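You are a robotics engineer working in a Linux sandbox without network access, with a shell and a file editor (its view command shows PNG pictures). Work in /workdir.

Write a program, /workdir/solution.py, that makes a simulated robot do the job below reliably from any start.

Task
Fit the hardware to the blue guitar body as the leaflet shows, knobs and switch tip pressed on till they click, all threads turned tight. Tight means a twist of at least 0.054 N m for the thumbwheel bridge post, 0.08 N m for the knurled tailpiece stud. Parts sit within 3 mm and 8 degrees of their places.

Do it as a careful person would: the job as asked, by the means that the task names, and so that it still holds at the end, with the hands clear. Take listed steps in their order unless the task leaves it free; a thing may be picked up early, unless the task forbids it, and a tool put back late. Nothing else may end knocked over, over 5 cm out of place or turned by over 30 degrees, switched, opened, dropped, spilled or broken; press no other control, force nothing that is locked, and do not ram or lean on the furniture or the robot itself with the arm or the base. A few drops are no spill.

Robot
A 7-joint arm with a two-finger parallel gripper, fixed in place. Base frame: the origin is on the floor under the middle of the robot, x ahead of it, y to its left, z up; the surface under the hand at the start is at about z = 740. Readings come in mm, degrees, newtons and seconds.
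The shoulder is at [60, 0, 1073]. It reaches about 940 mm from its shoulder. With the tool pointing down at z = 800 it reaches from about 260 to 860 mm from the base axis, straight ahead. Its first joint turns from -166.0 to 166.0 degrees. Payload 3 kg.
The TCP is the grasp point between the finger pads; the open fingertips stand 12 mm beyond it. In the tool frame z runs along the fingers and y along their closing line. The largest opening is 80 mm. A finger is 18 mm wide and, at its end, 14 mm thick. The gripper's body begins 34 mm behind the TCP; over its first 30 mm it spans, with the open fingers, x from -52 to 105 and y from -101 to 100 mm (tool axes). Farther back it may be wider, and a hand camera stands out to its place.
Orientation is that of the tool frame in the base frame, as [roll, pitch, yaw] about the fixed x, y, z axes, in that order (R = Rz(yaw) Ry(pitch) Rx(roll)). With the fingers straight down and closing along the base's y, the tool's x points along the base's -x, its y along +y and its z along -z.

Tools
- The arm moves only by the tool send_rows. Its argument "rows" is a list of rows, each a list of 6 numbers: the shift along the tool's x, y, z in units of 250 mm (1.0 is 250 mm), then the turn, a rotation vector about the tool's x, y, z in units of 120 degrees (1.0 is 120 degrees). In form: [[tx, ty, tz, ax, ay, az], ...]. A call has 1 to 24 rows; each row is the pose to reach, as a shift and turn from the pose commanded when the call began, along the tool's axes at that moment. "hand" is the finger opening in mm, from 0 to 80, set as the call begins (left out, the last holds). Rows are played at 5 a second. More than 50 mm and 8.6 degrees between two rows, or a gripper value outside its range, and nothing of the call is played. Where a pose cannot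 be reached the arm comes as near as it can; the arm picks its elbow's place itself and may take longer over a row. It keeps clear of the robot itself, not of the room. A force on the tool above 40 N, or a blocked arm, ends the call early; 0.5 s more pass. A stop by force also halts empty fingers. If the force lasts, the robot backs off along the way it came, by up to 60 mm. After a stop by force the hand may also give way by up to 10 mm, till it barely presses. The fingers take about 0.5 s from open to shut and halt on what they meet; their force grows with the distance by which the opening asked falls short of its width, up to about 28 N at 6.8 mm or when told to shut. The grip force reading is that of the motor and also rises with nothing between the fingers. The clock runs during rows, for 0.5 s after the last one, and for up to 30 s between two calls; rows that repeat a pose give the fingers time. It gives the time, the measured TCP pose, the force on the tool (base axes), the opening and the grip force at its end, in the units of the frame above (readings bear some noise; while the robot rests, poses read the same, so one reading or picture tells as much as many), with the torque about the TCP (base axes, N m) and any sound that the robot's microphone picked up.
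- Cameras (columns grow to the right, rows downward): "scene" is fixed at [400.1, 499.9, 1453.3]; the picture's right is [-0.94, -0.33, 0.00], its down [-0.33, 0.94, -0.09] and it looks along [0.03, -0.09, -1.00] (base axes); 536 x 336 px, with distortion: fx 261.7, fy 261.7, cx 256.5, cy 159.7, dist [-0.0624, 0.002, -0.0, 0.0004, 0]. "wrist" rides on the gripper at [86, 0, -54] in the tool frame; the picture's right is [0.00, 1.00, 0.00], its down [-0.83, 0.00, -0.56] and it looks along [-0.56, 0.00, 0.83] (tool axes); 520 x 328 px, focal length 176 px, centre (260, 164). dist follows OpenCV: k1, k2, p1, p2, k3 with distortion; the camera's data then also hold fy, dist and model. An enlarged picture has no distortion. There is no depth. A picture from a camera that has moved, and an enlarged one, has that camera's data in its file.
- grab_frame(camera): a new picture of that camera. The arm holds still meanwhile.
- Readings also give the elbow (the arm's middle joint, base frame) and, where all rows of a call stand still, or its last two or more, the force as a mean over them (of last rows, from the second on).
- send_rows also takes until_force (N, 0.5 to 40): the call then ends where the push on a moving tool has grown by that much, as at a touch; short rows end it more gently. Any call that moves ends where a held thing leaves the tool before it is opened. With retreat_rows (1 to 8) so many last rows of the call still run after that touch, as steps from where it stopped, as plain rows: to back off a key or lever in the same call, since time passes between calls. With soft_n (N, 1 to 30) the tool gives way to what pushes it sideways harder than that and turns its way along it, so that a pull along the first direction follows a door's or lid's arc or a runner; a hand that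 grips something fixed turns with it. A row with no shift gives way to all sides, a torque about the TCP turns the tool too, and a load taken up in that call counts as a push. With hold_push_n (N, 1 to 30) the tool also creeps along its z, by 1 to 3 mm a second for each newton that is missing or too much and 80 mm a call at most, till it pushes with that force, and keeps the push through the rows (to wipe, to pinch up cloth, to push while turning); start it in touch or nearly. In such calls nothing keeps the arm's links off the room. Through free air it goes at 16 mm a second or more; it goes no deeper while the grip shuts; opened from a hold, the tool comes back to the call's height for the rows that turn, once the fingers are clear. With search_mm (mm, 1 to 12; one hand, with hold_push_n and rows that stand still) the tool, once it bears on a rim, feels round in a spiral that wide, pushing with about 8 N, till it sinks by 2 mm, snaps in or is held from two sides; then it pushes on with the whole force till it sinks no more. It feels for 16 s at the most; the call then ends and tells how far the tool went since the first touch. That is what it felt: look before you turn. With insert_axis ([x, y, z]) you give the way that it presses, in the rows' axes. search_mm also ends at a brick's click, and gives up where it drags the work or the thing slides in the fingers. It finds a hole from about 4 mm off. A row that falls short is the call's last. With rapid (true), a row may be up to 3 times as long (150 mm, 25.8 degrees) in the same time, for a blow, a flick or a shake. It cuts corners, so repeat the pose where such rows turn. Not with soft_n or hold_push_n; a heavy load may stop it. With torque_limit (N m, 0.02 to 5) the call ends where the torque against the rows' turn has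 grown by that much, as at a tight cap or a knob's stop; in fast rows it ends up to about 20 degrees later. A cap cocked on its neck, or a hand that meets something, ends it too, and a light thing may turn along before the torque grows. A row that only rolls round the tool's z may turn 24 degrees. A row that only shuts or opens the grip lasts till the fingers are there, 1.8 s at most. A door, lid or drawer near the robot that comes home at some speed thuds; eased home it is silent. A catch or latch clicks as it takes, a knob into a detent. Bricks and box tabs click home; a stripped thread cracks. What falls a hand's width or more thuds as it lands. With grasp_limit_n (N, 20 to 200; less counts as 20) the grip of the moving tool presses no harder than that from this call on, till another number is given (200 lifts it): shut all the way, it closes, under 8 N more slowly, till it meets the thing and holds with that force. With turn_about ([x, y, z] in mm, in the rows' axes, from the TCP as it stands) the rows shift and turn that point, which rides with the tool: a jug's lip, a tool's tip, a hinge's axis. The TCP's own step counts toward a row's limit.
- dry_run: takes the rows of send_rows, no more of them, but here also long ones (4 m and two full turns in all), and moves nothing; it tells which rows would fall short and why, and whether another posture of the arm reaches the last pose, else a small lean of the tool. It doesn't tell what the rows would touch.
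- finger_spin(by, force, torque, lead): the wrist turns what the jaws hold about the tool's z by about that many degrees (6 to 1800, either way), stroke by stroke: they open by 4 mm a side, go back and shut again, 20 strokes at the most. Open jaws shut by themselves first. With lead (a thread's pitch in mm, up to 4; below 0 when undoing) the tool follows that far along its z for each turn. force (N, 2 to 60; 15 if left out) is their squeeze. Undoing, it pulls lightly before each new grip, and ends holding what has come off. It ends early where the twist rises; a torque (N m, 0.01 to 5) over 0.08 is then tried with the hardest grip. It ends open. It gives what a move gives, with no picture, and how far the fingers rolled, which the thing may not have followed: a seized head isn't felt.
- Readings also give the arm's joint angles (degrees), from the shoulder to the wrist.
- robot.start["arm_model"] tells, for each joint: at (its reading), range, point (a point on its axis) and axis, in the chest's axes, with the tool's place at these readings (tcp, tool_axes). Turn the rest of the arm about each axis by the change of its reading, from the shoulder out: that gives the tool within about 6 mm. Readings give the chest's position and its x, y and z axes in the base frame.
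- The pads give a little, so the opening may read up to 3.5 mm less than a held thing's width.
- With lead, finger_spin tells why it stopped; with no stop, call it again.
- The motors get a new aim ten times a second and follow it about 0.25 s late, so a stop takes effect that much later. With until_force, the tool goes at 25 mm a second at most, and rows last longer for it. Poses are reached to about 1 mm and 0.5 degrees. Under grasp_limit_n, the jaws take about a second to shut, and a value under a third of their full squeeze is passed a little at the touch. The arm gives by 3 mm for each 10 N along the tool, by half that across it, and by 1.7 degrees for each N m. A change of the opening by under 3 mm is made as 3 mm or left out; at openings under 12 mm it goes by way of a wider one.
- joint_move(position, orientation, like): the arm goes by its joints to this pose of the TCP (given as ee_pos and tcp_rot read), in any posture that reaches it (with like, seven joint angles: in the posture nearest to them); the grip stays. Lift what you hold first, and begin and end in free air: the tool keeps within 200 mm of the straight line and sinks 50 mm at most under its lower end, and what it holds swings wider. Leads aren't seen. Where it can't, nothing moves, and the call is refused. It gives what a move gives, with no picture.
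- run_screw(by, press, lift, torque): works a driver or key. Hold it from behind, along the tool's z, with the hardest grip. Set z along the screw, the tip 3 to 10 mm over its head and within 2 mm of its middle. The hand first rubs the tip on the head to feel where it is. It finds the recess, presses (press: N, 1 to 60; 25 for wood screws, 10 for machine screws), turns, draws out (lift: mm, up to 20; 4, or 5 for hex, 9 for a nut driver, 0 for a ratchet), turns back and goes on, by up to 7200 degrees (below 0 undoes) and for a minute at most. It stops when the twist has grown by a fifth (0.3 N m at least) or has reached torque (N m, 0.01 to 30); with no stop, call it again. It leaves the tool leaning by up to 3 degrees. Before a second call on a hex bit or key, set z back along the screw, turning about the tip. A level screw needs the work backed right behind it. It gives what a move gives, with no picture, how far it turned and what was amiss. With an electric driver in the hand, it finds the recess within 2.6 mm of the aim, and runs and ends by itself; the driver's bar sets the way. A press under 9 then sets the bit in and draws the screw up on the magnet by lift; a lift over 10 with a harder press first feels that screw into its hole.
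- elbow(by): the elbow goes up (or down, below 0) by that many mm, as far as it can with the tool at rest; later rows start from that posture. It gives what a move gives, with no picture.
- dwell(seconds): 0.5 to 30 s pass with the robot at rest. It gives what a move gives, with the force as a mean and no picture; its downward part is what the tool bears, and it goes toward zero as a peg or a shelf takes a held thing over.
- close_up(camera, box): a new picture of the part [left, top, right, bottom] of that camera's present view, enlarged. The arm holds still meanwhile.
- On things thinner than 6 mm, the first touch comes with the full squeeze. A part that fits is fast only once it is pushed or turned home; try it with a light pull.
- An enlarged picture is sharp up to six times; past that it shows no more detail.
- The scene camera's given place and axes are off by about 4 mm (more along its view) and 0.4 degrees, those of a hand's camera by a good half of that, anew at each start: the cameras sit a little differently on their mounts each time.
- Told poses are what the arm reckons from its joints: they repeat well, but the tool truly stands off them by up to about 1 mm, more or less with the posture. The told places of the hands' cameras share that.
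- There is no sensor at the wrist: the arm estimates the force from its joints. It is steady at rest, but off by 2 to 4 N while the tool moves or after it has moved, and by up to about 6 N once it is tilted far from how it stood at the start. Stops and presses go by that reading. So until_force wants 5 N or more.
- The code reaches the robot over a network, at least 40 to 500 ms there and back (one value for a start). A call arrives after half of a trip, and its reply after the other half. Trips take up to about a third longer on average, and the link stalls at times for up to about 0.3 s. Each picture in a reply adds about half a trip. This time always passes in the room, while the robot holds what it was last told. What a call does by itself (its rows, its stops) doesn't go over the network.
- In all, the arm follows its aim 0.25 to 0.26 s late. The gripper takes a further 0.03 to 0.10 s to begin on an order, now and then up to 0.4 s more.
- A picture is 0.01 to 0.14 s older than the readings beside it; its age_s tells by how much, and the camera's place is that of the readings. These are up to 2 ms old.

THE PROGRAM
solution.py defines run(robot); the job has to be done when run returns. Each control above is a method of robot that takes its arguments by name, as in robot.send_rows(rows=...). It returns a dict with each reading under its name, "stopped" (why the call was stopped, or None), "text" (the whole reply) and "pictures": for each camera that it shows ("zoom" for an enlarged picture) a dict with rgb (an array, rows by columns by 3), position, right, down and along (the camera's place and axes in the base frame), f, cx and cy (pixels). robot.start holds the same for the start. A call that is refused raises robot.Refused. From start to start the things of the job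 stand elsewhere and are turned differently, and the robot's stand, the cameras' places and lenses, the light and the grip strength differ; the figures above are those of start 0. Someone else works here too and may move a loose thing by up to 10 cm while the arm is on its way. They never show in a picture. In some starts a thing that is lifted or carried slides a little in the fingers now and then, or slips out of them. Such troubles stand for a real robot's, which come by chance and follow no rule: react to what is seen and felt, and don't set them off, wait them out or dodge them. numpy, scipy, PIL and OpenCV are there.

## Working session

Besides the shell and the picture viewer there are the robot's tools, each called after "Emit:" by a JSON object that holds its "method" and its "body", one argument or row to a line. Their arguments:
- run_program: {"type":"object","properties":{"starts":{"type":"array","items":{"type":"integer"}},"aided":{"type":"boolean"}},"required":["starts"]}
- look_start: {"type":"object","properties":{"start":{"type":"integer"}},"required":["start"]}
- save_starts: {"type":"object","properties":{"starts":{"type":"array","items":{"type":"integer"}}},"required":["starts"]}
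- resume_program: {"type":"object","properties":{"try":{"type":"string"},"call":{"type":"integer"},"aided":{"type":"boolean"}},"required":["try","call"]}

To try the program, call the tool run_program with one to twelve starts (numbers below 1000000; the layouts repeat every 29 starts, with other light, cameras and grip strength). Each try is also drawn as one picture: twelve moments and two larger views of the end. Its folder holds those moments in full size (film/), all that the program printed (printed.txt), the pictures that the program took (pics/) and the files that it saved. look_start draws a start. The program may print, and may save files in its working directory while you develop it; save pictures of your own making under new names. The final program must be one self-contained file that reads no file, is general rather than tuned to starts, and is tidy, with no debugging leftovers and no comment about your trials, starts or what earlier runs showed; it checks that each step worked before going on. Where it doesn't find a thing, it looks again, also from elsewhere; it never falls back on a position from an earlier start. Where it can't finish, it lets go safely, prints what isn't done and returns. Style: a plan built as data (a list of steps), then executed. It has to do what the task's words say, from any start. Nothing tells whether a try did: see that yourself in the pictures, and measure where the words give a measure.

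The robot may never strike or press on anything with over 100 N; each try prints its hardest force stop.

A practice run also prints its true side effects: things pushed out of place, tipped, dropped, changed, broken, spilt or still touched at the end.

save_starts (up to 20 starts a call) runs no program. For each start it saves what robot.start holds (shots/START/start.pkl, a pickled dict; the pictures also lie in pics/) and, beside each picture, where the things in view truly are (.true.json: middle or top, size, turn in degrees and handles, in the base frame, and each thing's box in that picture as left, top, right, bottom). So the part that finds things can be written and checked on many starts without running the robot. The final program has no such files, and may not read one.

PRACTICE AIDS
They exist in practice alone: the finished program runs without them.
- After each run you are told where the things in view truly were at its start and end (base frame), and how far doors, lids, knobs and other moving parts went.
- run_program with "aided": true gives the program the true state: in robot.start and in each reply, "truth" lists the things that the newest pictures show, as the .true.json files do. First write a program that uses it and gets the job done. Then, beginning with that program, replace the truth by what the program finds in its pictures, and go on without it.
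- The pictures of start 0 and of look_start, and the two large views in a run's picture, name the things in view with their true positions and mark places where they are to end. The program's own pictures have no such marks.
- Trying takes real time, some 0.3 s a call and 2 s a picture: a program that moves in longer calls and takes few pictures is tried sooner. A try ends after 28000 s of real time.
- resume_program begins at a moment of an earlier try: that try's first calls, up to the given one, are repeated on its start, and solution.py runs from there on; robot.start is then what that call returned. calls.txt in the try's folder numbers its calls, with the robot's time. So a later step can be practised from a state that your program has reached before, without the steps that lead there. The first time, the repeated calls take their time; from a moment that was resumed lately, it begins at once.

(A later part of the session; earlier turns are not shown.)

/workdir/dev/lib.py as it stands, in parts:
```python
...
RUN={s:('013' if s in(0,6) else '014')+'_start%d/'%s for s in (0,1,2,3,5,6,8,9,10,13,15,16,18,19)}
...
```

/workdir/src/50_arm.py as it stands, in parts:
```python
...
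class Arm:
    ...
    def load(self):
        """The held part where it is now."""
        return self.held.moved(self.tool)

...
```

```bash
cd /workdir && for f in dev/lib.py dev/devrun.py dev/expbase.py dev/exp2.py dev/exp3.py dev/exp4.py dev/t_find.py dev/t_furn.py dev/pio.py dev/find.sh; do echo "=== $f"; cat $f; done; ls runs /tmp/*.pkl
```

```text
=== dev/lib.py
import sys, glob, pickle, time
sys.path.insert(0,'/workdir/dev')
from pio import *
for _f in sorted(glob.glob('/workdir/src/*.py')):
    exec(compile(open(_f).read(),_f,'exec'))
def draw(view, items, zoom=1, color=(255,0,0)):
    im=cv2.resize(view.rgb,None,fx=zoom,fy=zoom,interpolation=cv2.INTER_CUBIC) if zoom!=1 else view.rgb.copy()
    for shape,place in items:
        c,px,n,s=view.outline(shape,place)
        for p in px:
            q=np.round((p+.5)*zoom-.5).astype(int); cv2.circle(im,tuple(int(v) for v in q),1 if zoom>1 else 0,color,-1)
    return im
def ortho(view, frame, xr, yr, res):
    xs=np.arange(xr[0],xr[1],1/res); ys=np.arange(yr[1],yr[0],-1/res)
    G=np.dstack([*np.meshgrid(xs,ys),np.zeros((len(ys),len(xs)))])
    px,_=view.project(apply(frame,G))
    return cv2.remap(view.rgb,px.astype(np.float32),None,cv2.INTER_CUBIC), view.inside(px)
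def loadlog(d):
    D=pickle.load(open(glob.glob(f'/workdir/runs/{d}*/log.pkl')[0],'rb'))
    for t,q,r in D['pics']: q['rgb']=cv2.imdecode(q.pop('jpg'),1)
    return D
RUN={s:('013' if s in(0,6) else '014')+'_start%d/'%s for s in (0,1,2,3,5,6,8,9,10,13,15,16,18,19)}
def loadrun(s):
    D=pickle.load(open(f'/workdir/runs/{RUN[s]}log.pkl','rb')); D['views']=[]
    for t,q,r in D['pics']:
        q['rgb']=cv2.imdecode(q.pop('jpg'),1); T=pose(r['ee_pos'],Rotation.from_euler('xyz',r['tcp_rot'],degrees=True).as_matrix())
        D['views'].append((t,View.of(q,D['corr'],[Thing(fingers(round(max(r['width'],0),1)),T),Thing(PALM,T)])))
    b=[t for t in D['things'] if t['name']=='BODY'][0]; D['B']=pose([*b['centre'][:2],784])@turn(Z,b['yaw'])@shift(0,3)
    D['get']=lambda *k:[v for t,v in D['views'] if isinstance(t,str) and t in k]
    P=[(t[1],v) for t,v in D['views'] if not isinstance(t,str)]; D['parts']=[(P[i][0],[P[i][1],P[i+1][1]]) for i in range(0,len(P),2)]
    return D
KN={'hbC':'cream humbucker','hbB':'black humbucker','ring':'ring','tail':'tailpiece','bridge':'bridge','wash':'washer','kG':'gold knob','kB':'black knob','stud':'stud','post':'post','tip':'tip'}
def loadbench(s,D):
    F=pickle.load(open('/workdir/dev/furn.pkl','rb'))[s]; b=Bench(); b.palette=Palette(D['get']('over')[0]); b.mat=Thing(mat(*F[1]),F[0]); b.guitar=F[2]
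    b.others=[Thing(LEAFLET if k<0 else BOARDS[k],P,n) for P,n,k in F[3]]
    return b
def truths(D):
    return [t for t,_ in D['parts']]
def cmp(part,T):
    c=[(np.linalg.norm(part.centre-t['centre']),t) for t in T if KN[t['name']]==part.name]
    if not c: return 999,None
    return min(c,key=lambda x:x[0])
=== dev/devrun.py


# ---- dev only ----
import pickle, time
SHORT={'blue guitar body':'BODY','cream humbucker':'hbC','black humbucker':'hbB','pickup ring':'ring','guitar bridge':'bridge','gold tailpiece':'tail','switch washer':'wash','thumbwheel bridge post':'post','knurled tailpiece stud':'stud','gold volume knob':'kG','black tone knob':'kB','switch tip':'tip','hardware leaflet':'leaf','bridge parts board':'bb','pickup parts board':'pb'}
USUAL={'mean force','stops so far','t','ee_pos','tcp_rot','contact_force','torque','width','grip_force','joint angles','elbow','chest position','chest axes',"joints allow a turn about the tool's z of"}
class Spy:
    loud=True
    """wraps the robot: records pictures and truth"""
    def __init__(s,robot):
        s._r=robot; s.start=robot.start; s.Refused=robot.Refused; s.pics=[]; s.tag=''; s.things=[]; s.last=robot.start; s.n=0; s._truth(robot.start)
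    def _truth(s,r):
        for t in r.get('truth',[]) or []:
            t=dict(t,name=SHORT.get(t['name'],t['name']))
            s.things=[u for u in s.things if not(u['name']==t['name'] and np.linalg.norm(np.subtract(u['centre'],t['centre']))<4)]+[t]
    def __getattr__(s,k):
        f=getattr(s._r,k)
        def g(**a):
            r=f(**a); s._truth(r); s.n+=1
            if 'ee_pos' in r: s.last=r
            odd=[l for l in r['text'].split('\n') if l.split(':')[0] not in USUAL and not l.startswith(('stopped in row','picture')) and l.strip()]
            if odd and k not in('close_up','grab_frame') and s.loud: print(f'   [{s.n} {k}]',' | '.join(odd)[:420])
            for p in r.get('pictures',{}).values():
                q=dict(p); q['jpg']=cv2.imencode('.png',q.pop('rgb'))[1]
                s.pics.append((s.tag,q,{k:s.last[k] for k in('ee_pos','tcp_rot','width','joint angles')}))
            return r
        return g
    def dump(s,**k): pickle.dump(dict(pics=s.pics,things=s.things,start={a:b for a,b in s.start.items()},**k),open('log.pkl','wb'))
def brief(r): return ' '.join(f"{k}={r[k]}" for k in r if k not in('pictures','truth','text','chest position','chest axes','arm_model','elbow','joint angles',"joints allow a turn about the tool's z of"))
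=== dev/expbase.py
def calibrate(a):
    V=[]; a.call('dwell',seconds=.5)
    for w in (0,30):
        a.open(w); v=a.picture(apply(a.tool,list(itertools.product((-10,10),(-w/2-20,w/2+20),(-20,14))))); v.camera=a.mount; V.append((v,fingers(max(a.width,0))))
    T=search(V[0][1],[np.eye(4)],[V[0][0]],lattice((7,7,7),.4),.5)[0]
    T=fit(V[0][1],T,[V[0][0]],give=(9,9,9,.01,.01,.01)); T2=fit(V[1][1],T,[V[1][0]],give=(9,9,9,.01,.01,.01),reaches=(.7,.5,.4))
    print('fingers',T[:3,3].round(2),T2[:3,3].round(2))
    a.correction=inverse(a.mount)@inverse(pose((T[:3,3]+T2[:3,3])/2))@a.mount
def box(c,h,hz=0): return np.array(c)+np.array(list(itertools.product((-h,h),(-h,h),(-hz,hz))))
SH={}
def shp(n):
    if n not in SH: SH[n]={'hbC':lambda:humbucker('cream'),'hbB':lambda:humbucker('black'),'ring':pickup_ring,'post':bridge_post,'stud':tailpiece_stud,'bridge':bridge,'tail':tailpiece,'kG':lambda:knob('gold'),'kB':lambda:knob('black'),'wash':switch_washer,'tip':switch_tip,'top':guitar_top}[n]()
    return SH[n]
class Ex:
    def __init__(s,robot):
        s.r=robot=Spy(robot); s.a=Arm(robot); s.used=[]
    def go(s,T):
        q=next(s.a.kinematics.postures(T),None)
        if q is None: raise Trouble('no posture')
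        s.a.swing_to(T,q)
    def best(s,Ts):
        c=[(abs(q[6]+45)+2*tilt_of(T@turn(X,180)),k) for k,T in enumerate(Ts) for q in itertools.islice(s.a.kinematics.postures(T),1)]
        return Ts[min(c)[1]]
    def see(s,pts): s.a.call('dwell',seconds=.5); return s.a.picture(pts)
    def say(s,tag,r=None):
        r=r or s.a.reading; p=apply(inverse(s.B),s.a.tool[:3,3])
        print(f"#{s.r.n} {tag} t{r['t']:.0f} p{p.round(1)} F{np.round(r['contact_force'],1)} w{r['width']} g{r['grip_force']}",(r['stopped'] or '')[:50])
    def body(s):
        b=[t for t in s.r.things if t['name']=='BODY'][0]
        s.B=pose([*b['centre'][:2],784])@turn(Z,b['yaw'])@shift(0,3)
    def pick(s,name,near,gz,opening,round_=False,gx=0):
        a=s.a; S=shp(name); s.r.tag='pick'+name
        t=min([t for t in s.r.things if t['name']==name] or [dict(centre=near,yaw=0,tilt=0)],key=lambda t:t['tilt']+1000*(t['centre'][2]>780)+100*any(t['centre']==u for u in s.used)); s.used.append(t['centre'])
        Ps=[pose(t['centre'])@turn(Z,t['yaw']+k)@turn(X,u)@turn(Y,v)@pose(-S.centre) for k in((0,) if round_ else (0,180)) for u,v in {(0,0),(t['tilt'],0),(-t['tilt'],0),(0,t['tilt']),(0,-t['tilt'])}]
        c=np.array(t['centre']); yaws=[heading(c)+k for k in (180,)] if round_ else [t['yaw']+90,t['yaw']+270]
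        H=s.best([pose(c+[0,0,75])@upright(y) for y in yaws]); a.open(80); s.go(H)
        V=[s.see(box(c,S.radius+6,8))]; a.slide(H@shift(-70,0,-10)); V.append(s.see(box(c,S.radius+6,8)))
        P=search(S,Ps,V,lattice((4,4,3),.7),.7)[0]; P=fit(S,P,V,give=(9,9,9,3,3,.01 if round_ else 5))
        print(name,'at',P[:3,3].round(1),'tilt %.1f'%tilt_of(P),np.round(edge_support(S,P,V)))
        if t['tilt']==0: P=swing(P[:3,2],Z); P=None or fit(S,pose(c)@turn(Z,t['yaw'] if name!='tail' else s.tailyaw(Ps,S,V))@pose(-S.centre),V,give=(9,9,9,.01,.01,.01 if round_ else 5))
        if round_: P=pose(P[:3,3])@swing(Z,P[:3,2])@turn(Z,heading(c)+90)
        G=s.best([P@shift(gx,0,gz)@upright(y) for y in (90,270)])
        s.go(G@shift(z=-60)); a.open(opening); a.slide(G@shift(z=-15)); a.slide(G,3,until_force=6); a.open(0); s.say('shut')
        held=inverse(a.tool)@P; a.slide(shift(z=905-a.tool[2,3])@a.tool)
        s.r.tag='held'+name; v=s.see(apply(a.tool@held,box(S.centre,S.radius*.75+5,8))); v.screens=[(fingers(a.width),a.tool)]
        P=fit(S,a.tool@held,[v],reaches=(1.5,1,.7,.5,.4),give=(2,2,.5,1,1,.01 if round_ else 1)); new=inverse(a.tool)@P
        print(' held',held[:3,3].round(1),'->',new[:3,3].round(1),rotation_vector(new@inverse(held)).round(1),np.round(edge_support(S,P,[v])))
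        s.held=new; s.S=S
    def tailyaw(s,Ps,S,V): return heading(search(S,Ps,V,lattice((4,4,3),.7),.7)[0][:3,0])
    def hover(s,at,yaws,h=30,see=55):
        a=s.a; s.r.tag='hover'
        T=s.best([s.B@shift(*at)@turn(Z,y)@inverse(s.held) for y in yaws]); L=inverse(s.B)@T
        s.go(pose([*T[:2,3],905],T[:3,:3])); a.slide(shift(z=h)@T)
        v=s.see(apply(s.B,box([at[0],at[1],0],see))); v.screens=[(fingers(a.width),a.tool),(s.S,a.tool@s.held)]+[(S,s.B@P) for S,P in s.done]
        B=fit(shp('top'),s.B,[v],reaches=(2,1.5,1,.7,.5,.4),give=(3,3,.5,.01,.01,.3)); print(' body',(apply(inverse(s.B),apply(B,at))-at).round(2),rotation_vector(B@inverse(s.B)).round(2),np.round(edge_support(shp('top'),B,[v]))); s.B=B
        return B@L
    def leave(s,w,at,look=True):
        a=s.a; a.open(w); s.say('open'); a.slide(shift(z=30)@a.tool); s.done.append((s.S,inverse(s.B)@shift(z=-30)@a.tool@s.held))
        if look: s.r.tag='after'; a.open(60); s.see(apply(s.B,box([at[0],at[1],0],s.S.radius+8)))
        a.slide(shift(z=905-a.tool[2,3])@a.tool)
=== dev/exp2.py
def run(robot):
    e=Ex(robot); a=e.a; e.body(); e.done=[]
    try:
        e.go(e.B@shift(-40,0,120)@upright(270)); calibrate(a); a.open(80)
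        V=[e.see(apply(e.B,box([-20,0,0],90)))]; a.slide(a.tool@shift(-80,0,0)); V.append(e.see(apply(e.B,box([-20,0,0],90))))
        e.B=fit(shp('top'),e.B,V,reaches=(4,3,2,1,.5,.4),give=(9,9,9,.01,.01,3)); print('B',e.B[:3,3].round(2))
        for nm,near,xy in (('hbB',[708,111],BRIDGE_CAVITY),('hbC',[638,144],NECK_CAVITY)):
            e.pick(nm,near,18+1.5+12,54); at=np.array([*xy,-18.]); T=e.hover(at,(0,180),h=45)
            a.slide(shift(z=21)@T); a.slide(shift(z=-2)@T,2,until_force=6); e.say('down'); e.leave(48,at)
        for near,xy in (([719,226],BRIDGE_CAVITY),([814,160],NECK_CAVITY)):
            e.pick('ring',near,13.3,62); at=np.array([*xy,0.]); T=e.hover(at,(0,180),h=35)
            a.slide(shift(z=13)@T); a.slide(shift(z=-2)@T,2,until_force=6); e.say('down'); e.leave(57,at)
        for nm,near,xy,gz in (('stud',[232,646],STUD_BUSHINGS[0],24),('post',[172,455],POST_BUSHINGS[0],16.5)):
            e.pick(nm,near,gz,30,True); at=np.array([*xy,0.]); T=e.hover(at,range(0,360,30),h=20,see=25)
            a.slide(shift(z=3)@T); a.slide(shift(z=-10)@T,1,until_force=6); e.say('down')
            r=a.call('send_rows',rows=[[0.]*6]*6,hold_push_n=6); e.say('push')
            for k in range(4):
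                r=a.call('finger_spin',by=360,force=20,torque=.1 if nm=='stud' else .07,lead=1.0); e.say('spin'); print(r['text'].split('ee_pos')[0][-330:], r['torque'])
                e.r.tag='spin'; e.see(apply(e.B,box([*xy,8],22,8)))
            e.leave(30,at)
    finally: e.r.dump(corr=a.correction,B=e.B)
=== dev/exp3.py
def run(robot):
    e=Ex(robot); a=e.a; e.body(); e.done=[]
    def yaw(nm,xy):
        c=apply(e.B,[*xy,0]); v=a.picture(box(c,22,8)); t=min([t for t in a.reading.get('truth',[])+e.r.things[::-1] if SHORT.get(t['name'],t['name'])==nm],key=lambda t:np.linalg.norm(np.subtract(t['centre'][:2],c[:2]))); print('   truth',t['centre'],t['yaw'],t['tilt'],t['foot_top_z'])
    try:
        e.go(e.B@shift(-40,0,120)@upright(270)); calibrate(a); a.open(80)
        V=[e.see(apply(e.B,box([-20,0,0],90)))]; a.slide(a.tool@shift(-80,0,0)); V.append(e.see(apply(e.B,box([-20,0,0],90))))
        e.B=fit(shp('top'),e.B,V,reaches=(4,3,2,1,.5,.4),give=(9,9,9,.01,.01,3)); print('B',e.B[:3,3].round(2))
        for nm,xy,gz,lead,tq in (('stud',STUD_BUSHINGS[0],24,1.25,.11),('stud',STUD_BUSHINGS[1],24,1.25,.2),('post',POST_BUSHINGS[0],25.5,.4,.07),('post',POST_BUSHINGS[1],25.5,.4,.1)):
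            e.pick(nm,None,gz,26,True); at=np.array([*xy,0.]); T=e.hover(at,range(0,360,30),h=20,see=25)
            a.slide(shift(z=3)@T); a.slide(shift(z=-10)@T,1,until_force=6); e.say('down')
            r=a.call('send_rows',rows=[[0.]*6]*6,hold_push_n=6); e.say('push'); e.r.tag='spin'
            for k in range(3):
                t0=a.reading['t']; r=a.call('finger_spin',by=1800,force=20,torque=tq,lead=lead); e.say('spin'); yaw(nm,xy)
                if k==1 and r['t']-t0<100: 
                    r=a.call('finger_spin',by=90,force=60,torque=tq,lead=lead); e.say('again'); yaw(nm,xy); break
            e.leave(30,at)
        e.pick('bridge',None,16,30); at=np.array([-48.5,0,4.]); T=e.hover(at,(0,180),h=30)
        a.slide(shift(z=15)@T); a.slide(shift(z=-3)@T,1.5,until_force=6); e.say('down'); e.leave(20,at)
        e.pick('tail',None,14.5,34); at=np.array([-116,0,.6]); T=e.hover(at,(0,),h=30)
        a.slide(shift(z=4)@T); a.slide(T,1.5,until_force=6); e.say('down'); a.slide(e.B@shift(24)@inverse(e.B)@T,2,until_force=6); e.say('slid'); e.leave(25,at+[20,0,0])
        for nm,xy in(('kG',VOLUME_SHAFTS[0]),('kB',TONE_SHAFTS[0])):
            e.pick(nm,None,14.5,38,True); at=np.array([*xy,2.]); T=e.hover(at,range(0,360,30),h=30,see=25)
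            a.slide(shift(z=13)@T); a.slide(shift(z=-2)@T,1.5,until_force=6); e.say('down')
            for f in(10,16,24): a.call('send_rows',rows=[[0.]*6]*8,hold_push_n=f); e.say('push')
            e.leave(33,at)
        e.pick('wash',None,10.5,48,True); at=np.array([*SWITCH,2.]); T=e.hover(at,range(0,360,30),h=35,see=25)
        a.slide(shift(z=18)@T); a.slide(shift(z=-2)@T,1.5,until_force=6); e.say('down'); e.leave(41,at)
        w=np.array(e.used[-1]); yw=[t for t in e.r.things if t['name']=='BODY'][0]['yaw']; F=pose([*w[:2],749])@turn(Z,yw)@shift(30,108)
        a.open(80); e.go(F@shift(0,-90,260)@upright(yw+90,34)); v=a.picture(); h=cv2.cvtColor(v.rgb,cv2.COLOR_RGB2HSV).astype(float)
        m=cv2.blur((h[...,0]<14)*h[...,1]*(h[...,2]>90),(3,3)); m[250:]=0; y,x=np.unravel_index(m.argmax(),m.shape); c=v.on_level([x,y],757.5); print('tip',c.round())
        e.pick('tip',list(c),15,24,True); at=np.array([*SWITCH,6.]); T=e.hover(at,range(0,360,30),h=30,see=25)
        a.slide(shift(z=15)@T); a.slide(shift(z=-2)@T,1.5,until_force=6); e.say('down')
        for f in(10,16,24): a.call('send_rows',rows=[[0.]*6]*8,hold_push_n=f); e.say('push')
        e.leave(20,at)
    finally: e.r.dump(corr=a.correction,B=e.B); print('\n'*60)
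=== dev/exp4.py
def run(robot):
    e=Ex(robot); a=e.a; e.body(); e.done=[]
    def yaw(nm,xy):
        c=apply(e.B,[*xy,0]); L=robot.close_up(camera='wrist',box=[160,60,360,200])['truth']; L=[t for t in L if SHORT.get(t['name'])==nm and np.linalg.norm(t['centre'][:2]-c[:2])<9]
        return (L[0]['centre'][2],L[0]['yaw'],L[0]['tilt']) if L else None
    def roll(T,deg,step=23.5,**k):
        n=int(np.ceil(abs(deg)/step)); return a.call('send_rows',rows=[[0,0,0,0,0,deg*j/n/120] for j in range(1,n+1)],**k)
    def tq(n=4): return np.round([a.call('dwell',seconds=.5)['torque'][2] for _ in range(n)],2)
    try:
        e.go(e.B@shift(-40,0,120)@upright(270)); calibrate(a); a.open(80)
        V=[e.see(apply(e.B,box([-20,0,0],90)))]; a.slide(a.tool@shift(-80,0,0)); V.append(e.see(apply(e.B,box([-20,0,0],90))))
        e.B=fit(shp('top'),e.B,V,reaches=(4,3,2,1,.5,.4),give=(9,9,9,.01,.01,3)); print('B',e.B[:3,3].round(2))
        nm,xy='post',POST_BUSHINGS[0]
        e.pick(nm,None,25.5,26,True); at=np.array([*xy,0.]); T=e.hover(at,range(0,360,15),h=20,see=25)
        T=T@turn(Z,-190-a.joints[6]); e.go(shift(z=15)@T); print(a.joints)
        a.slide(shift(z=3)@T); a.slide(shift(z=-10)@T,1,until_force=6); e.say('down')
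        r=a.call('send_rows',rows=[[0.]*6]*6,hold_push_n=5); e.say('push'); q0=a.joints; T0=a.tool
        for k in range(11):
            r=roll(None,280); q1=a.joints; p1=apply(inverse(e.B),a.tool[:3,3]).round(1); F=r['contact_force']; tz=r['torque'][2]; a.open(12); r2=roll(None,-280)
            z=max(apply(inverse(e.B),T0[:3,3])[2]-.62*(k+1),20.5); T1=pose([*T0[:2,3],e.B[2,3]+z],T0[:3,:3]); a.slide(T1)
            print(k,r['t'],q1.round(),p1,F,tz,r['stopped'] or '',yaw(nm,xy)); a.open(0)
        a.open(22); G=e.B@shift(*xy,13.6)@upright(0); G=e.best([G,G@turn(Z,180)]); e.go(shift(z=15)@G); a.slide(G,3,until_force=6); e.say('wheel'); print('free',tq(), roll(None,45,5,torque_limit=.03)['stopped'],roll(None,-45,5,torque_limit=.02)['stopped'])
        for lim in (.03,.03,.05,.05,.08):
            a.slide(G@turn(Z,-22)); a.open(0); t0=tq(2); T0=a.tool; r=roll(None,45,3,torque_limit=lim); ang=rotation_vector(inverse(T0)@a.tool)[2]
            print('lim',lim,'w',r['width'],'rolled %.1f'%ang,t0,tq(),(r['stopped'] or '')[:90]); a.open(22); print('  ',yaw(nm,xy))
        for t in(.06,.08,.1,.13,.17,.25):
            a.slide(G); r=a.call('finger_spin',by=20,force=60,torque=t,lead=.8); print('spin',t,r['t'],rotation_vector(inverse(G)@a.tool)[2].round(1),yaw(nm,xy))
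    finally: e.r.dump(corr=a.correction,B=e.B); print('.'*2000)
=== dev/t_find.py
exec(open('/workdir/dev/lib.py').read())
cv2.setNumThreads(1)
for s in map(int,sys.argv[1:]):
    D=loadrun(s); b=loadbench(s,D); t0=time.time(); T=truths(D)
    b.find_parts(D['get']('tile1','tile-1'))
    print('start',s,len(b.loose),'of',len(T),round(time.time()-t0,1),[k.name for k in KINDS.values() if b.missing(k)])
    pickle.dump([(p.name,p.place) for p in b.loose],open(f'/tmp/loose{s}.pkl','wb'))
    for k,seeds,G in b.log:
        out=''; bad=b.missing(k)
        for (a,_),g in zip(seeds,G):
            if not g: continue
            d,t=cmp(g.part,T); out+=' |%s%.0f t%.0f/%s s%.2f a%.2f e%.2f m%.2f'%('*' if g.part in b.loose else ' ',d,tilt_of(g.part.place),t and round(t['tilt']),a/k.area,g.area,g.edges,g.merit)
            if g.part in b.loose and t and (d>5 or abs(tilt_of(g.part.place)-t['tilt'])>20): bad=True
        if bad: print('  %-8s'%k.name[:8],out)
=== dev/t_furn.py
exec(open('/workdir/dev/lib.py').read())
S,poses,FUR=pickle.load(open('/tmp/train1.pkl','rb')); ims=[]; out={}
for s in RUN:
    D=loadrun(s); b=Bench(); t=time.time(); V=D['get']('over','half'); b.find_furniture(V)
    e=lambda P,Q:(int(np.linalg.norm(P[:2,3]-Q[:2,3]).round()),round(heading((inverse(Q)@P)[:3,0])))
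    print(s,[e(t.place,FUR[s][1+BOARDS.index(t.shape)]) for t in b.others[1:]],[round(sum(edge_support(sh,t.place,V,slack=2)[0] for sh,t in zip(O,b.others[1:]))) for O in (BOARDS,BOARDS[::-1])],round(time.time()-t,1))
    out[s]=(b.mat.place,np.ptp(b.mat.shape.corners,axis=0)[:2],b.guitar,[(t.place,t.name,BOARDS.index(t.shape) if t.name=='board' else -1) for t in b.others])
pickle.dump(out,open('/workdir/dev/furn.pkl','wb'))
=== dev/pio.py
import json, numpy as np, cv2, glob, os
from PIL import Image
def load(path):
    path=path.rsplit('.',1)[0] if path.endswith(('.png','.json')) else path
    d=json.load(open(path+'.json')); d={k:(np.array(v,float) if isinstance(v,list) else v) for k,v in d.items()}
    d['rgb']=np.array(Image.open(path+'.png').convert('RGB')); return d
def save(path,im): Image.fromarray(np.clip(im,0,255).astype(np.uint8)).save(path)
def tile(ims,cols):
    H=max(i.shape[0] for i in ims);W=max(i.shape[1] for i in ims); rows=(len(ims)+cols-1)//cols
    out=np.zeros((H*rows,W*cols,3),np.uint8)
    for j,im in enumerate(ims):
        if im.ndim==2: im=np.dstack([im]*3)
        out[(j//cols)*H:(j//cols)*H+im.shape[0],(j%cols)*W:(j%cols)*W+im.shape[1]]=np.clip(im,0,255)
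    return out
=== dev/find.sh
export OMP_NUM_THREADS=1; python dev/t_find.py 0 1 2 3 5 6 8 > /tmp/a.txt & python dev/t_find.py 9 10 13 15 16 18 19 > /tmp/b.txt; wait; cat /tmp/a.txt /tmp/b.txt
/tmp/b13.pkl
/tmp/body.pkl
/tmp/cal.pkl
/tmp/cal2.pkl
/tmp/loc0.pkl
/tmp/loc1.pkl
/tmp/loc10.pkl
/tmp/loc13.pkl
/tmp/loc15.pkl
/tmp/loc16.pkl
/tmp/loc18.pkl
/tmp/loc19.pkl
/tmp/loc2.pkl
/tmp/loc3.pkl
/tmp/loc5.pkl
/tmp/loc6.pkl
/tmp/loc8.pkl
/tmp/loc9.pkl
/tmp/loose0.pkl
/tmp/loose1.pkl
/tmp/loose10.pkl
/tmp/loose13.pkl
/tmp/loose15.pkl
/tmp/loose16.pkl
/tmp/loose18.pkl
/tmp/loose19.pkl
/tmp/loose2.pkl
/tmp/loose3.pkl
/tmp/loose5.pkl
/tmp/loose6.pkl
/tmp/loose8.pkl
/tmp/loose9.pkl
/tmp/train0.pkl
/tmp/train1.pkl

runs:
002_start0
003_start0
004_start0
005_start0
006_start1
006_start2
007_start13
007_start2
008_start2
009_start2
010_start0
011_start14
011_start4
012_start14
012_start4
012_start7
012_start9
013_start0
013_start6
014_start1
014_start10
014_start13
014_start15
014_start16
014_start18
014_start19
014_start2
014_start3
014_start5
014_start8
014_start9
```

View /workdir/start0/pics/000_scene.png

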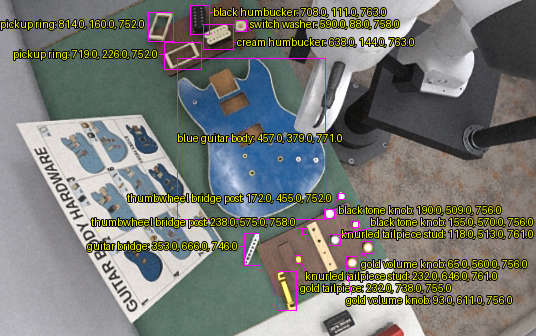

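```bash
cd /workdir && export OMP_NUM_THREADS=1 && cat > /tmp/a.py <<'E'
exec(open('/workdir/dev/lib.py').read())
for s in RUN:
    L=pickle.load(open(f'/tmp/loc{s}.pkl','rb'))
    print(s,type(L),len(L), type(L[0]), L[0] if s==0 else '')
    break
E
python /tmp/a.py; cat dev/t_loc.py dev/t_show.py; for s in 0 1 2 3 5 6 8 9 10 13 15 16 18 19; do python - <<E
import pickle,numpy as np
L=pickle.load(open('/tmp/loose$s.pkl','rb'))
print($s,' '.join('%s:%d@%d'%(n[:2]+n[-2:],np.degrees(np.arccos(min(1,P[2,2]))),P[2,3]-740) for n,P in L))
E
done
```

```text
0 <class 'tuple'> 2 <class 'list'> [({'name': 'wash', 'centre': [590.0, 88.0, 758.0], 'size': [34.0, 34.0, 2.0], 'yaw': -45.0, 'tilt': 0, 'foot_top_z': [757.0, 759.0]}, (array([[ 9.99929024e-01, -1.19141445e-02,  1.73612599e-06,
         5.91570148e+02],
       [ 1.19141445e-02,  9.99929024e-01,  5.66002621e-07,
         8.91217548e+01],
       [-1.74274620e-06, -5.45277993e-07,  1.00000000e+00,
         7.57995930e+02],
       [ 0.00000000e+00,  0.00000000e+00,  0.00000000e+00,
         1.00000000e+00]]), array([1.57014987, 1.1217552 , 0.79592996]), np.float64(0.6824869023728801), np.float64(0.7908192474664593), np.float64(1.663351479526567))), ({'name': 'hbC', 'centre': [638.0, 144.0, 763.0], 'size': [38.0, 70.0, 28.0], 'yaw': -45.0, 'tilt': 0, 'foot_top_z': [749.0, 777.0]}, (array([[-7.07785973e-01, -7.06426937e-01, -6.03188510e-06,
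         6.38418761e+02],
       [ 7.06426937e-01, -7.07785973e-01,  6.50483784e-06,
         1.45231689e+02],
       [-8.86447633e-06,  3.42946865e-07,  1.00000000e+00,
         7.50403013e+02],
       [ 0.00000000e+00,  0.00000000e+00,  0.00000000e+00,
         1.00000000e+00]]), array([0.41867792, 1.23177836, 1.20301314]), np.float64(0.9097915044279451), np.float64(0.5168153706726777), np.float64(1.445649482397696))), ({'name': 'hbB', 'centre': [708.0, 111.0, 763.0], 'size': [38.0, 70.0, 28.0], 'yaw': 25.0, 'tilt': 0, 'foot_top_z': [749.0, 777.0]}, (array([[ 9.00801526e-01, -4.34068133e-01, -1.18939664e-02,
         7.08714439e+02],
       [ 4.34124911e-01,  9.00849030e-01,  2.56649267e-03,
         1.11936280e+02],
       [ 9.60063544e-03, -7.47536763e-03,  9.99925971e-01,
         7.50290605e+02],
       [ 0.00000000e+00,  0.00000000e+00,  0.00000000e+00,
         1.00000000e+00]]), array([0.55030264, 0.97169778, 1.08958385]), np.float64(0.8531146925848966), np.float64(0.5382985701481098), np.float64(1.3785606915564932))), ({'name': 'ring', 'centre': [719.0, 226.0, 752.0], 'size': [49.0, 91.0, 7.0], 'yaw': -45.0, 'tilt': 0, 'foot_top_z': [749.0, 756.0]}, (array([[-7.07665303e-01, -7.06547818e-01, -5.13025531e-06,
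         7.19481776e+02],
       [ 7.06547818e-01, -7.07665303e-01, -6.19465320e-06,
         2.26731479e+02],
       [ 7.46315025e-07, -8.00851182e-06,  1.00000000e+00,
         7.49068461e+02],
       [ 0.00000000e+00,  0.00000000e+00,  0.00000000e+00,
         1.00000000e+00]]), array([0.48175766, 0.73145738, 0.56846132]), np.float64(0.875799515570931), np.float64(0.6787063609015574), np.float64(1.6949146202670922))), ({'name': 'ring', 'centre': [814.0, 160.0, 752.0], 'size': [49.0, 91.0, 7.0], 'yaw': -171.0, 'tilt': 10, 'foot_top_z': [740.0, 764.0]}, (array([[ 9.82751927e-01, -1.42357453e-01,  1.18038154e-01,
         8.14155660e+02],
       [ 1.56492149e-01,  9.80281110e-01, -1.20661312e-01,
         1.61729114e+02],
       [-9.85335355e-02,  1.37052181e-01,  9.85650974e-01,
         7.48764520e+02],
       [ 0.00000000e+00,  0.00000000e+00,  0.00000000e+00,
         1.00000000e+00]]), array([0.56879326, 1.30679932, 0.21429795]), np.float64(0.9633617227256293), np.float64(0.7196813455058473), np.float64(1.788108790076014))), ({'name': 'kG', 'centre': [65.0, 560.0, 756.0], 'size': [25.0, 25.0, 14.0], 'yaw': -175.0, 'tilt': 0, 'foot_top_z': [749.0, 763.0]}, (array([[ 9.99929284e-01,  1.18922837e-02,  1.25703045e-06,
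         6.42209790e+01],
       [-1.18922837e-02,  9.99929284e-01, -9.51276232e-07,
         5.61024292e+02],
       [-1.26825441e-06,  9.36259999e-07,  1.00000000e+00,
         7.49638224e+02],
       [ 0.00000000e+00,  0.00000000e+00,  0.00000000e+00,
         1.00000000e+00]]), array([-0.77901208,  1.02428487,  0.73822434]), np.float64(0.8755734543939173), np.float64(0.6598576960034684), np.float64(1.6752888464008544))), ({'name': 'post', 'centre': [172.0, 455.0, 752.0], 'size': [17.0, 17.0, 24.0], 'yaw': 22.0, 'tilt': 0, 'foot_top_z': [740.0, 764.0]}, (array([[ 9.99996277e-01, -2.72877882e-03,  8.62567695e-07,
         1.71597357e+02],
       [ 2.72877882e-03,  9.99996277e-01,  3.58460915e-07,
         4.55674168e+02],
       [-8.63542644e-07, -3.56105824e-07,  1.00000000e+00,
         7.40294351e+02],
       [ 0.00000000e+00,  0.00000000e+00,  0.00000000e+00,
         1.00000000e+00]]), array([-0.40263265,  0.67417195,  0.34435139]), np.float64(0.8197288706607406), np.float64(0.5872506226656953), np.float64(1.470629297415564))), ({'name': 'stud', 'centre': [118.0, 513.0, 761.0], 'size': [15.0, 15.0, 24.0], 'yaw': -52.0, 'tilt': 0, 'foot_top_z': [749.0, 772.0]}, (array([[ 9.99506091e-01,  7.06344836e-03,  3.06215907e-02,
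         1.16985020e+02],
       [-6.98200712e-03,  9.99971801e-01, -2.76571296e-03,
         5.14080486e+02],
       [-3.06402627e-02,  2.55054679e-03,  9.99527223e-01,
         7.49382600e+02],
       [ 0.00000000e+00,  0.00000000e+00,  0.00000000e+00,
         1.00000000e+00]]), array([-0.65670756,  1.04812728,  0.07706893]), np.float64(0.9092621651372587), np.float64(0.6013252947919094), np.float64(1.5643472496011772))), ({'name': 'kB', 'centre': [190.0, 509.0, 756.0], 'size': [25.0, 25.0, 14.0], 'yaw': 28.0, 'tilt': 0, 'foot_top_z': [749.0, 763.0]}, (array([[ 9.99945309e-01, -1.04584870e-02,  2.75299517e-07,
         1.89519527e+02],
       [ 1.04584870e-02,  9.99945309e-01,  7.11700337e-07,
         5.10342651e+02],
       [-2.82727769e-07, -7.08782197e-07,  1.00000000e+00,
         7.49902834e+02],
       [ 0.00000000e+00,  0.00000000e+00,  0.00000000e+00,
         1.00000000e+00]]), array([-0.48047063,  1.34265625,  1.00283375]), np.float64(0.5960052641519982), np.float64(0.715529930707431), np.float64(1.5109200230812863))), ({'name': 'kG', 'centre': [93.0, 611.0, 756.0], 'size': [25.0, 25.0, 14.0], 'yaw': -37.0, 'tilt': 0, 'foot_top_z': [749.0, 763.0]}, (array([[ 9.99799443e-01,  2.00268234e-02,  2.02964290e-06,
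         9.20379698e+01],
       [-2.00268234e-02,  9.99799443e-01, -1.86049003e-06,
         6.11804719e+02],
       [-2.06649555e-06,  1.81946959e-06,  1.00000000e+00,
         7.49588201e+02],
       [ 0.00000000e+00,  0.00000000e+00,  0.00000000e+00,
         1.00000000e+00]]), array([-0.96201578,  0.80470593,  0.68820062]), np.float64(0.8828123968092177), np.float64(0.6691743926092771), np.float64(1.6977363277795203))), ({'name': 'kB', 'centre': [155.0, 570.0, 756.0], 'size': [25.0, 25.0, 14.0], 'yaw': -120.0, 'tilt': 0, 'foot_top_z': [749.0, 763.0]}, (array([[ 9.99246811e-01, -3.88047785e-02,  5.31443046e-08,
         1.54432096e+02],
       [ 3.88047785e-02,  9.99246811e-01,  9.57461268e-07,
         5.70934362e+02],
       [-9.02583493e-08, -9.54677865e-07,  1.00000000e+00,
         7.50052171e+02],
       [ 0.00000000e+00,  0.00000000e+00,  0.00000000e+00,
         1.00000000e+00]]), array([-0.56790381,  0.93436922,  1.15217065]), np.float64(0.6101065161502575), np.float64(0.7783868044588131), np.float64(1.655756174503374))), ({'name': 'post', 'centre': [238.0, 575.0, 758.0], 'size': [17.0, 17.0, 24.0], 'yaw': 71.0, 'tilt': 49, 'foot_top_z': [743.0, 773.0]}, (array([[ 2.51356169e-01, -8.59989133e-01,  4.44115714e-01,
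         2.32367402e+02],
       [ 6.09903469e-01,  4.97018768e-01,  6.17243957e-01,
         5.68596649e+02],
       [-7.51556941e-01,  1.15719638e-01,  6.49439089e-01,
         7.50920138e+02],
       [ 0.00000000e+00,  0.00000000e+00,  0.00000000e+00,
         1.00000000e+00]]), array([-0.28100342,  1.03443896,  0.74587884]), np.float64(0.6121636678431305), np.float64(0.6449571613468897), np.float64(1.2981503863468447))), ({'name': 'stud', 'centre': [232.0, 646.0, 761.0], 'size': [15.0, 15.0, 24.0], 'yaw': -58.0, 'tilt': 0, 'foot_top_z': [749.0, 772.0]}, (array([[ 9.99975383e-01, -7.01669279e-03,  4.86476806e-07,
         2.31174782e+02],
       [ 7.01669280e-03,  9.99975383e-01, -1.30455666e-06,
         6.46903149e+02],
       [-4.77311157e-07,  1.30793800e-06,  1.00000000e+00,
         7.49791794e+02],
       [ 0.00000000e+00,  0.00000000e+00,  0.00000000e+00,
         1.00000000e+00]]), array([-0.82521202,  0.9031341 ,  0.4917937 ]), np.float64(0.9571843115099137), np.float64(0.6841921109656355), np.float64(1.8746099993554015))), ({'name': 'tail', 'centre': [232.0, 738.0, 755.0], 'size': [18.0, 102.0, 12.0], 'yaw': -142.0, 'tilt': 0, 'foot_top_z': [749.0, 761.0]}, (array([[-7.88845269e-01,  6.14591850e-01,  1.78659814e-07,
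         2.30984811e+02],
       [-6.14591850e-01, -7.88845269e-01,  2.52801756e-07,
         7.38715217e+02],
       [ 2.96304848e-07,  8.96186035e-08,  1.00000000e+00,
         7.48995363e+02],
       [ 0.00000000e+00,  0.00000000e+00,  0.00000000e+00,
         1.00000000e+00]]), array([-1.01518786,  0.71521853, -0.00463691]), np.float64(0.7155011235730541), np.float64(0.5214291107088389), np.float64(1.212866069455095))), ({'name': 'bridge', 'centre': [353.0, 666.0, 746.0], 'size': [14.0, 88.0, 13.0], 'yaw': 177.0, 'tilt': 0, 'foot_top_z': [740.0, 753.0]}, (array([[-9.97776387e-01, -6.66504493e-02, -2.73798869e-06,
         3.52249025e+02],
       [ 6.66504494e-02, -9.97776386e-01, -1.26804162e-05,
         6.67236572e+02],
       [-1.88674502e-06, -1.28347081e-05,  1.00000000e+00,
         7.39921105e+02],
       [ 0.00000000e+00,  0.00000000e+00,  0.00000000e+00,
         1.00000000e+00]]), array([-0.75099185,  1.23649259,  0.22110508]), np.float64(0.7379304533538951), np.float64(0.44209445609580045), np.float64(1.0993300125055028)))]
exec(open('/workdir/dev/lib.py').read())
cv2.setNumThreads(1)
rng=np.random.default_rng(0); only=os.environ.get('K','').split(',')
for s in map(int,sys.argv[1:]):
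    D=loadrun(s); b=loadbench(s,D); R=[]; t0=time.time()
    b.loose=[Thing(KINDS[n].shape,P,n) for n,P in pickle.load(open(f'/tmp/loose{s}.pkl','rb'))]
    b.loose=[p for p in b.loose if p.name=='tip' or cmp(p,truths(D))[0]<12]
    for t,P in D['parts']:
        if only!=[''] and t['name'] not in only: continue
        k=KINDS[KN[t['name']]]; c=np.array(t['centre'])
        g=b.locate(k,P,c+rng.uniform(-3,3,3),(7,7,9),[p for p in b.loose if p.name==k.name and np.linalg.norm(p.centre-c)<14])
        R.append((t,g and (g.part.place,g.part.centre-c,g.area,g.edges,g.merit)))
    pickle.dump((R,time.time()-t0),open(f'/tmp/loc{s}.pkl','wb'))
exec(open('/workdir/dev/lib.py').read())
ims=[]
for a in sys.argv[1:]:
    s,n,tl=a.split(':'); D=loadrun(int(s)); V=D['get']('tile1','tile-1')
    t,P=min([(t,P) for t,P in D['parts'] if t['name']==n],key=lambda tp:abs(tp[0]['tilt']-float(tl))); c=np.array(t['centre'])
    W=sorted([v for v in V if v.inside(v.project(c)[0])],key=lambda v:np.linalg.norm(v.project(c)[0]-v.size/2))
    row=[]
    for v in W[:2]:
        p=v.project(c)[0]; row.append(cv2.resize(cv2.getRectSubPix(v.rgb,(100,82),tuple(map(float,p))),None,fx=2,fy=2,interpolation=cv2.INTER_CUBIC))
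    row+=[row[0]*0]*(2-len(row)); im=np.hstack(row+[cv2.resize(v.rgb,(260,164),interpolation=cv2.INTER_AREA) for v in P]); cv2.putText(im,f"{a} {len(W)}",(3,14),0,.5,(255,255,0)); ims.append(im)
save('/tmp/o.png',tile(ims,2))
0 ring:9@9 ring:0@8 crer:4@10 bler:2@11 brge:0@0 tace:2@9 waer:0@18 goob:0@10 blob:0@10 goob:0@10 blob:0@9 post:0@0 stud:0@10 stud:0@10 tiip:0@0 post:47@9
1 ring:10@4 ring:0@8 crer:0@10 brge:0@8 bler:14@6 tace:0@16 waer:0@17 goob:0@9 goob:0@9 blob:0@9 blob:0@0 post:0@9 tiip:0@0 stud:0@9 stud:0@8 post:117@12
2 ring:9@5 ring:0@8 brge:12@12 crer:0@8 tace:9@6 bler:19@9 waer:0@17 goob:0@9 goob:0@9 blob:26@4 blob:83@11 post:0@10 post:0@10 stud:178@31 tiip:0@9 stud:179@24
3 ring:0@7 ring:0@6 crer:0@9 bler:0@9 tace:17@7 brge:17@11 waer:0@16 goob:0@8 goob:0@8 blob:0@7 blob:0@8 post:0@8 post:0@9 stud:0@8 stud:0@9 tiip:0@7
5 ring:0@8 bler:2@9 ring:0@8 brge:0@15 crer:0@9 tace:2@9 waer:0@17 goob:0@8 blob:25@5 blob:1@8 goob:83@12 post:0@0 stud:2@8 stud:0@8 tiip:0@9 post:125@14
6 ring:0@6 ring:0@7 crer:0@9 bler:6@9 tace:8@13 brge:9@12 goob:0@8 goob:0@8 waer:0@17 blob:0@9 blob:20@3 post:0@8 stud:0@7 post:174@22 stud:5@0 tiip:0@9
8 ring:0@7 ring:8@6 crer:0@10 bler:0@8 tace:7@11 brge:10@6 waer:0@17 goob:21@4 blob:24@4 blob:0@8 goob:95@17 post:0@8 post:0@9 stud:0@0 tiip:0@0 stud:0@8
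9 ring:0@7 ring:0@6 brge:0@14 bler:0@9 tace:1@16 crer:19@6 waer:0@17 goob:0@8 goob:24@4 blob:0@7 blob:85@10 post:0@10 post:0@10 stud:0@-1 tiip:0@7 stud:0@7
10 ring:0@7 ring:8@7 crer:22@7 bler:0@11 tace:13@12 brge:152@42 waer:0@18 goob:0@9 goob:0@10 blob:0@10 blob:0@10 post:0@9 tiip:0@0 stud:0@11 post:0@10 stud:0@0
13 ring:0@7 ring:0@7 bler:3@12 crer:17@7 brge:0@9 tace:3@10 waer:0@17 goob:0@10 goob:0@10 blob:0@9 blob:35@7 post:0@10 stud:179@25 stud:0@11 tiip:0@9 post:119@12
15 ring:0@9 ring:0@9 crer:11@8 bler:0@10 brge:10@16 tace:2@9 waer:0@18 goob:0@0 goob:0@10 blob:0@9 blob:0@9 post:0@9 tiip:83@4 post:0@10 stud:0@9 stud:179@24
16 ring:0@6 crer:0@10 ring:11@6 tace:15@13 bler:12@8 brge:0@15 waer:0@17 goob:0@9 goob:0@9 blob:0@9 blob:0@8 post:0@9 tiip:0@8 stud:0@0 stud:85@7 post:45@0
18 ring:10@5 ring:0@7 crer:0@9 brge:0@8 tace:9@12 bler:12@8 waer:0@17 goob:0@8 goob:0@8 blob:0@9 blob:28@5 post:0@0 tiip:0@8 stud:0@7 stud:0@7 post:84@6
19 ring:1@8 ring:0@7 crer:0@9 bler:0@9 tace:4@8 brge:8@11 waer:0@17 goob:0@9 goob:0@9 blob:0@9 blob:0@9 stud:0@9 stud:6@9 tiip:0@9 post:120@13 post:48@0
```

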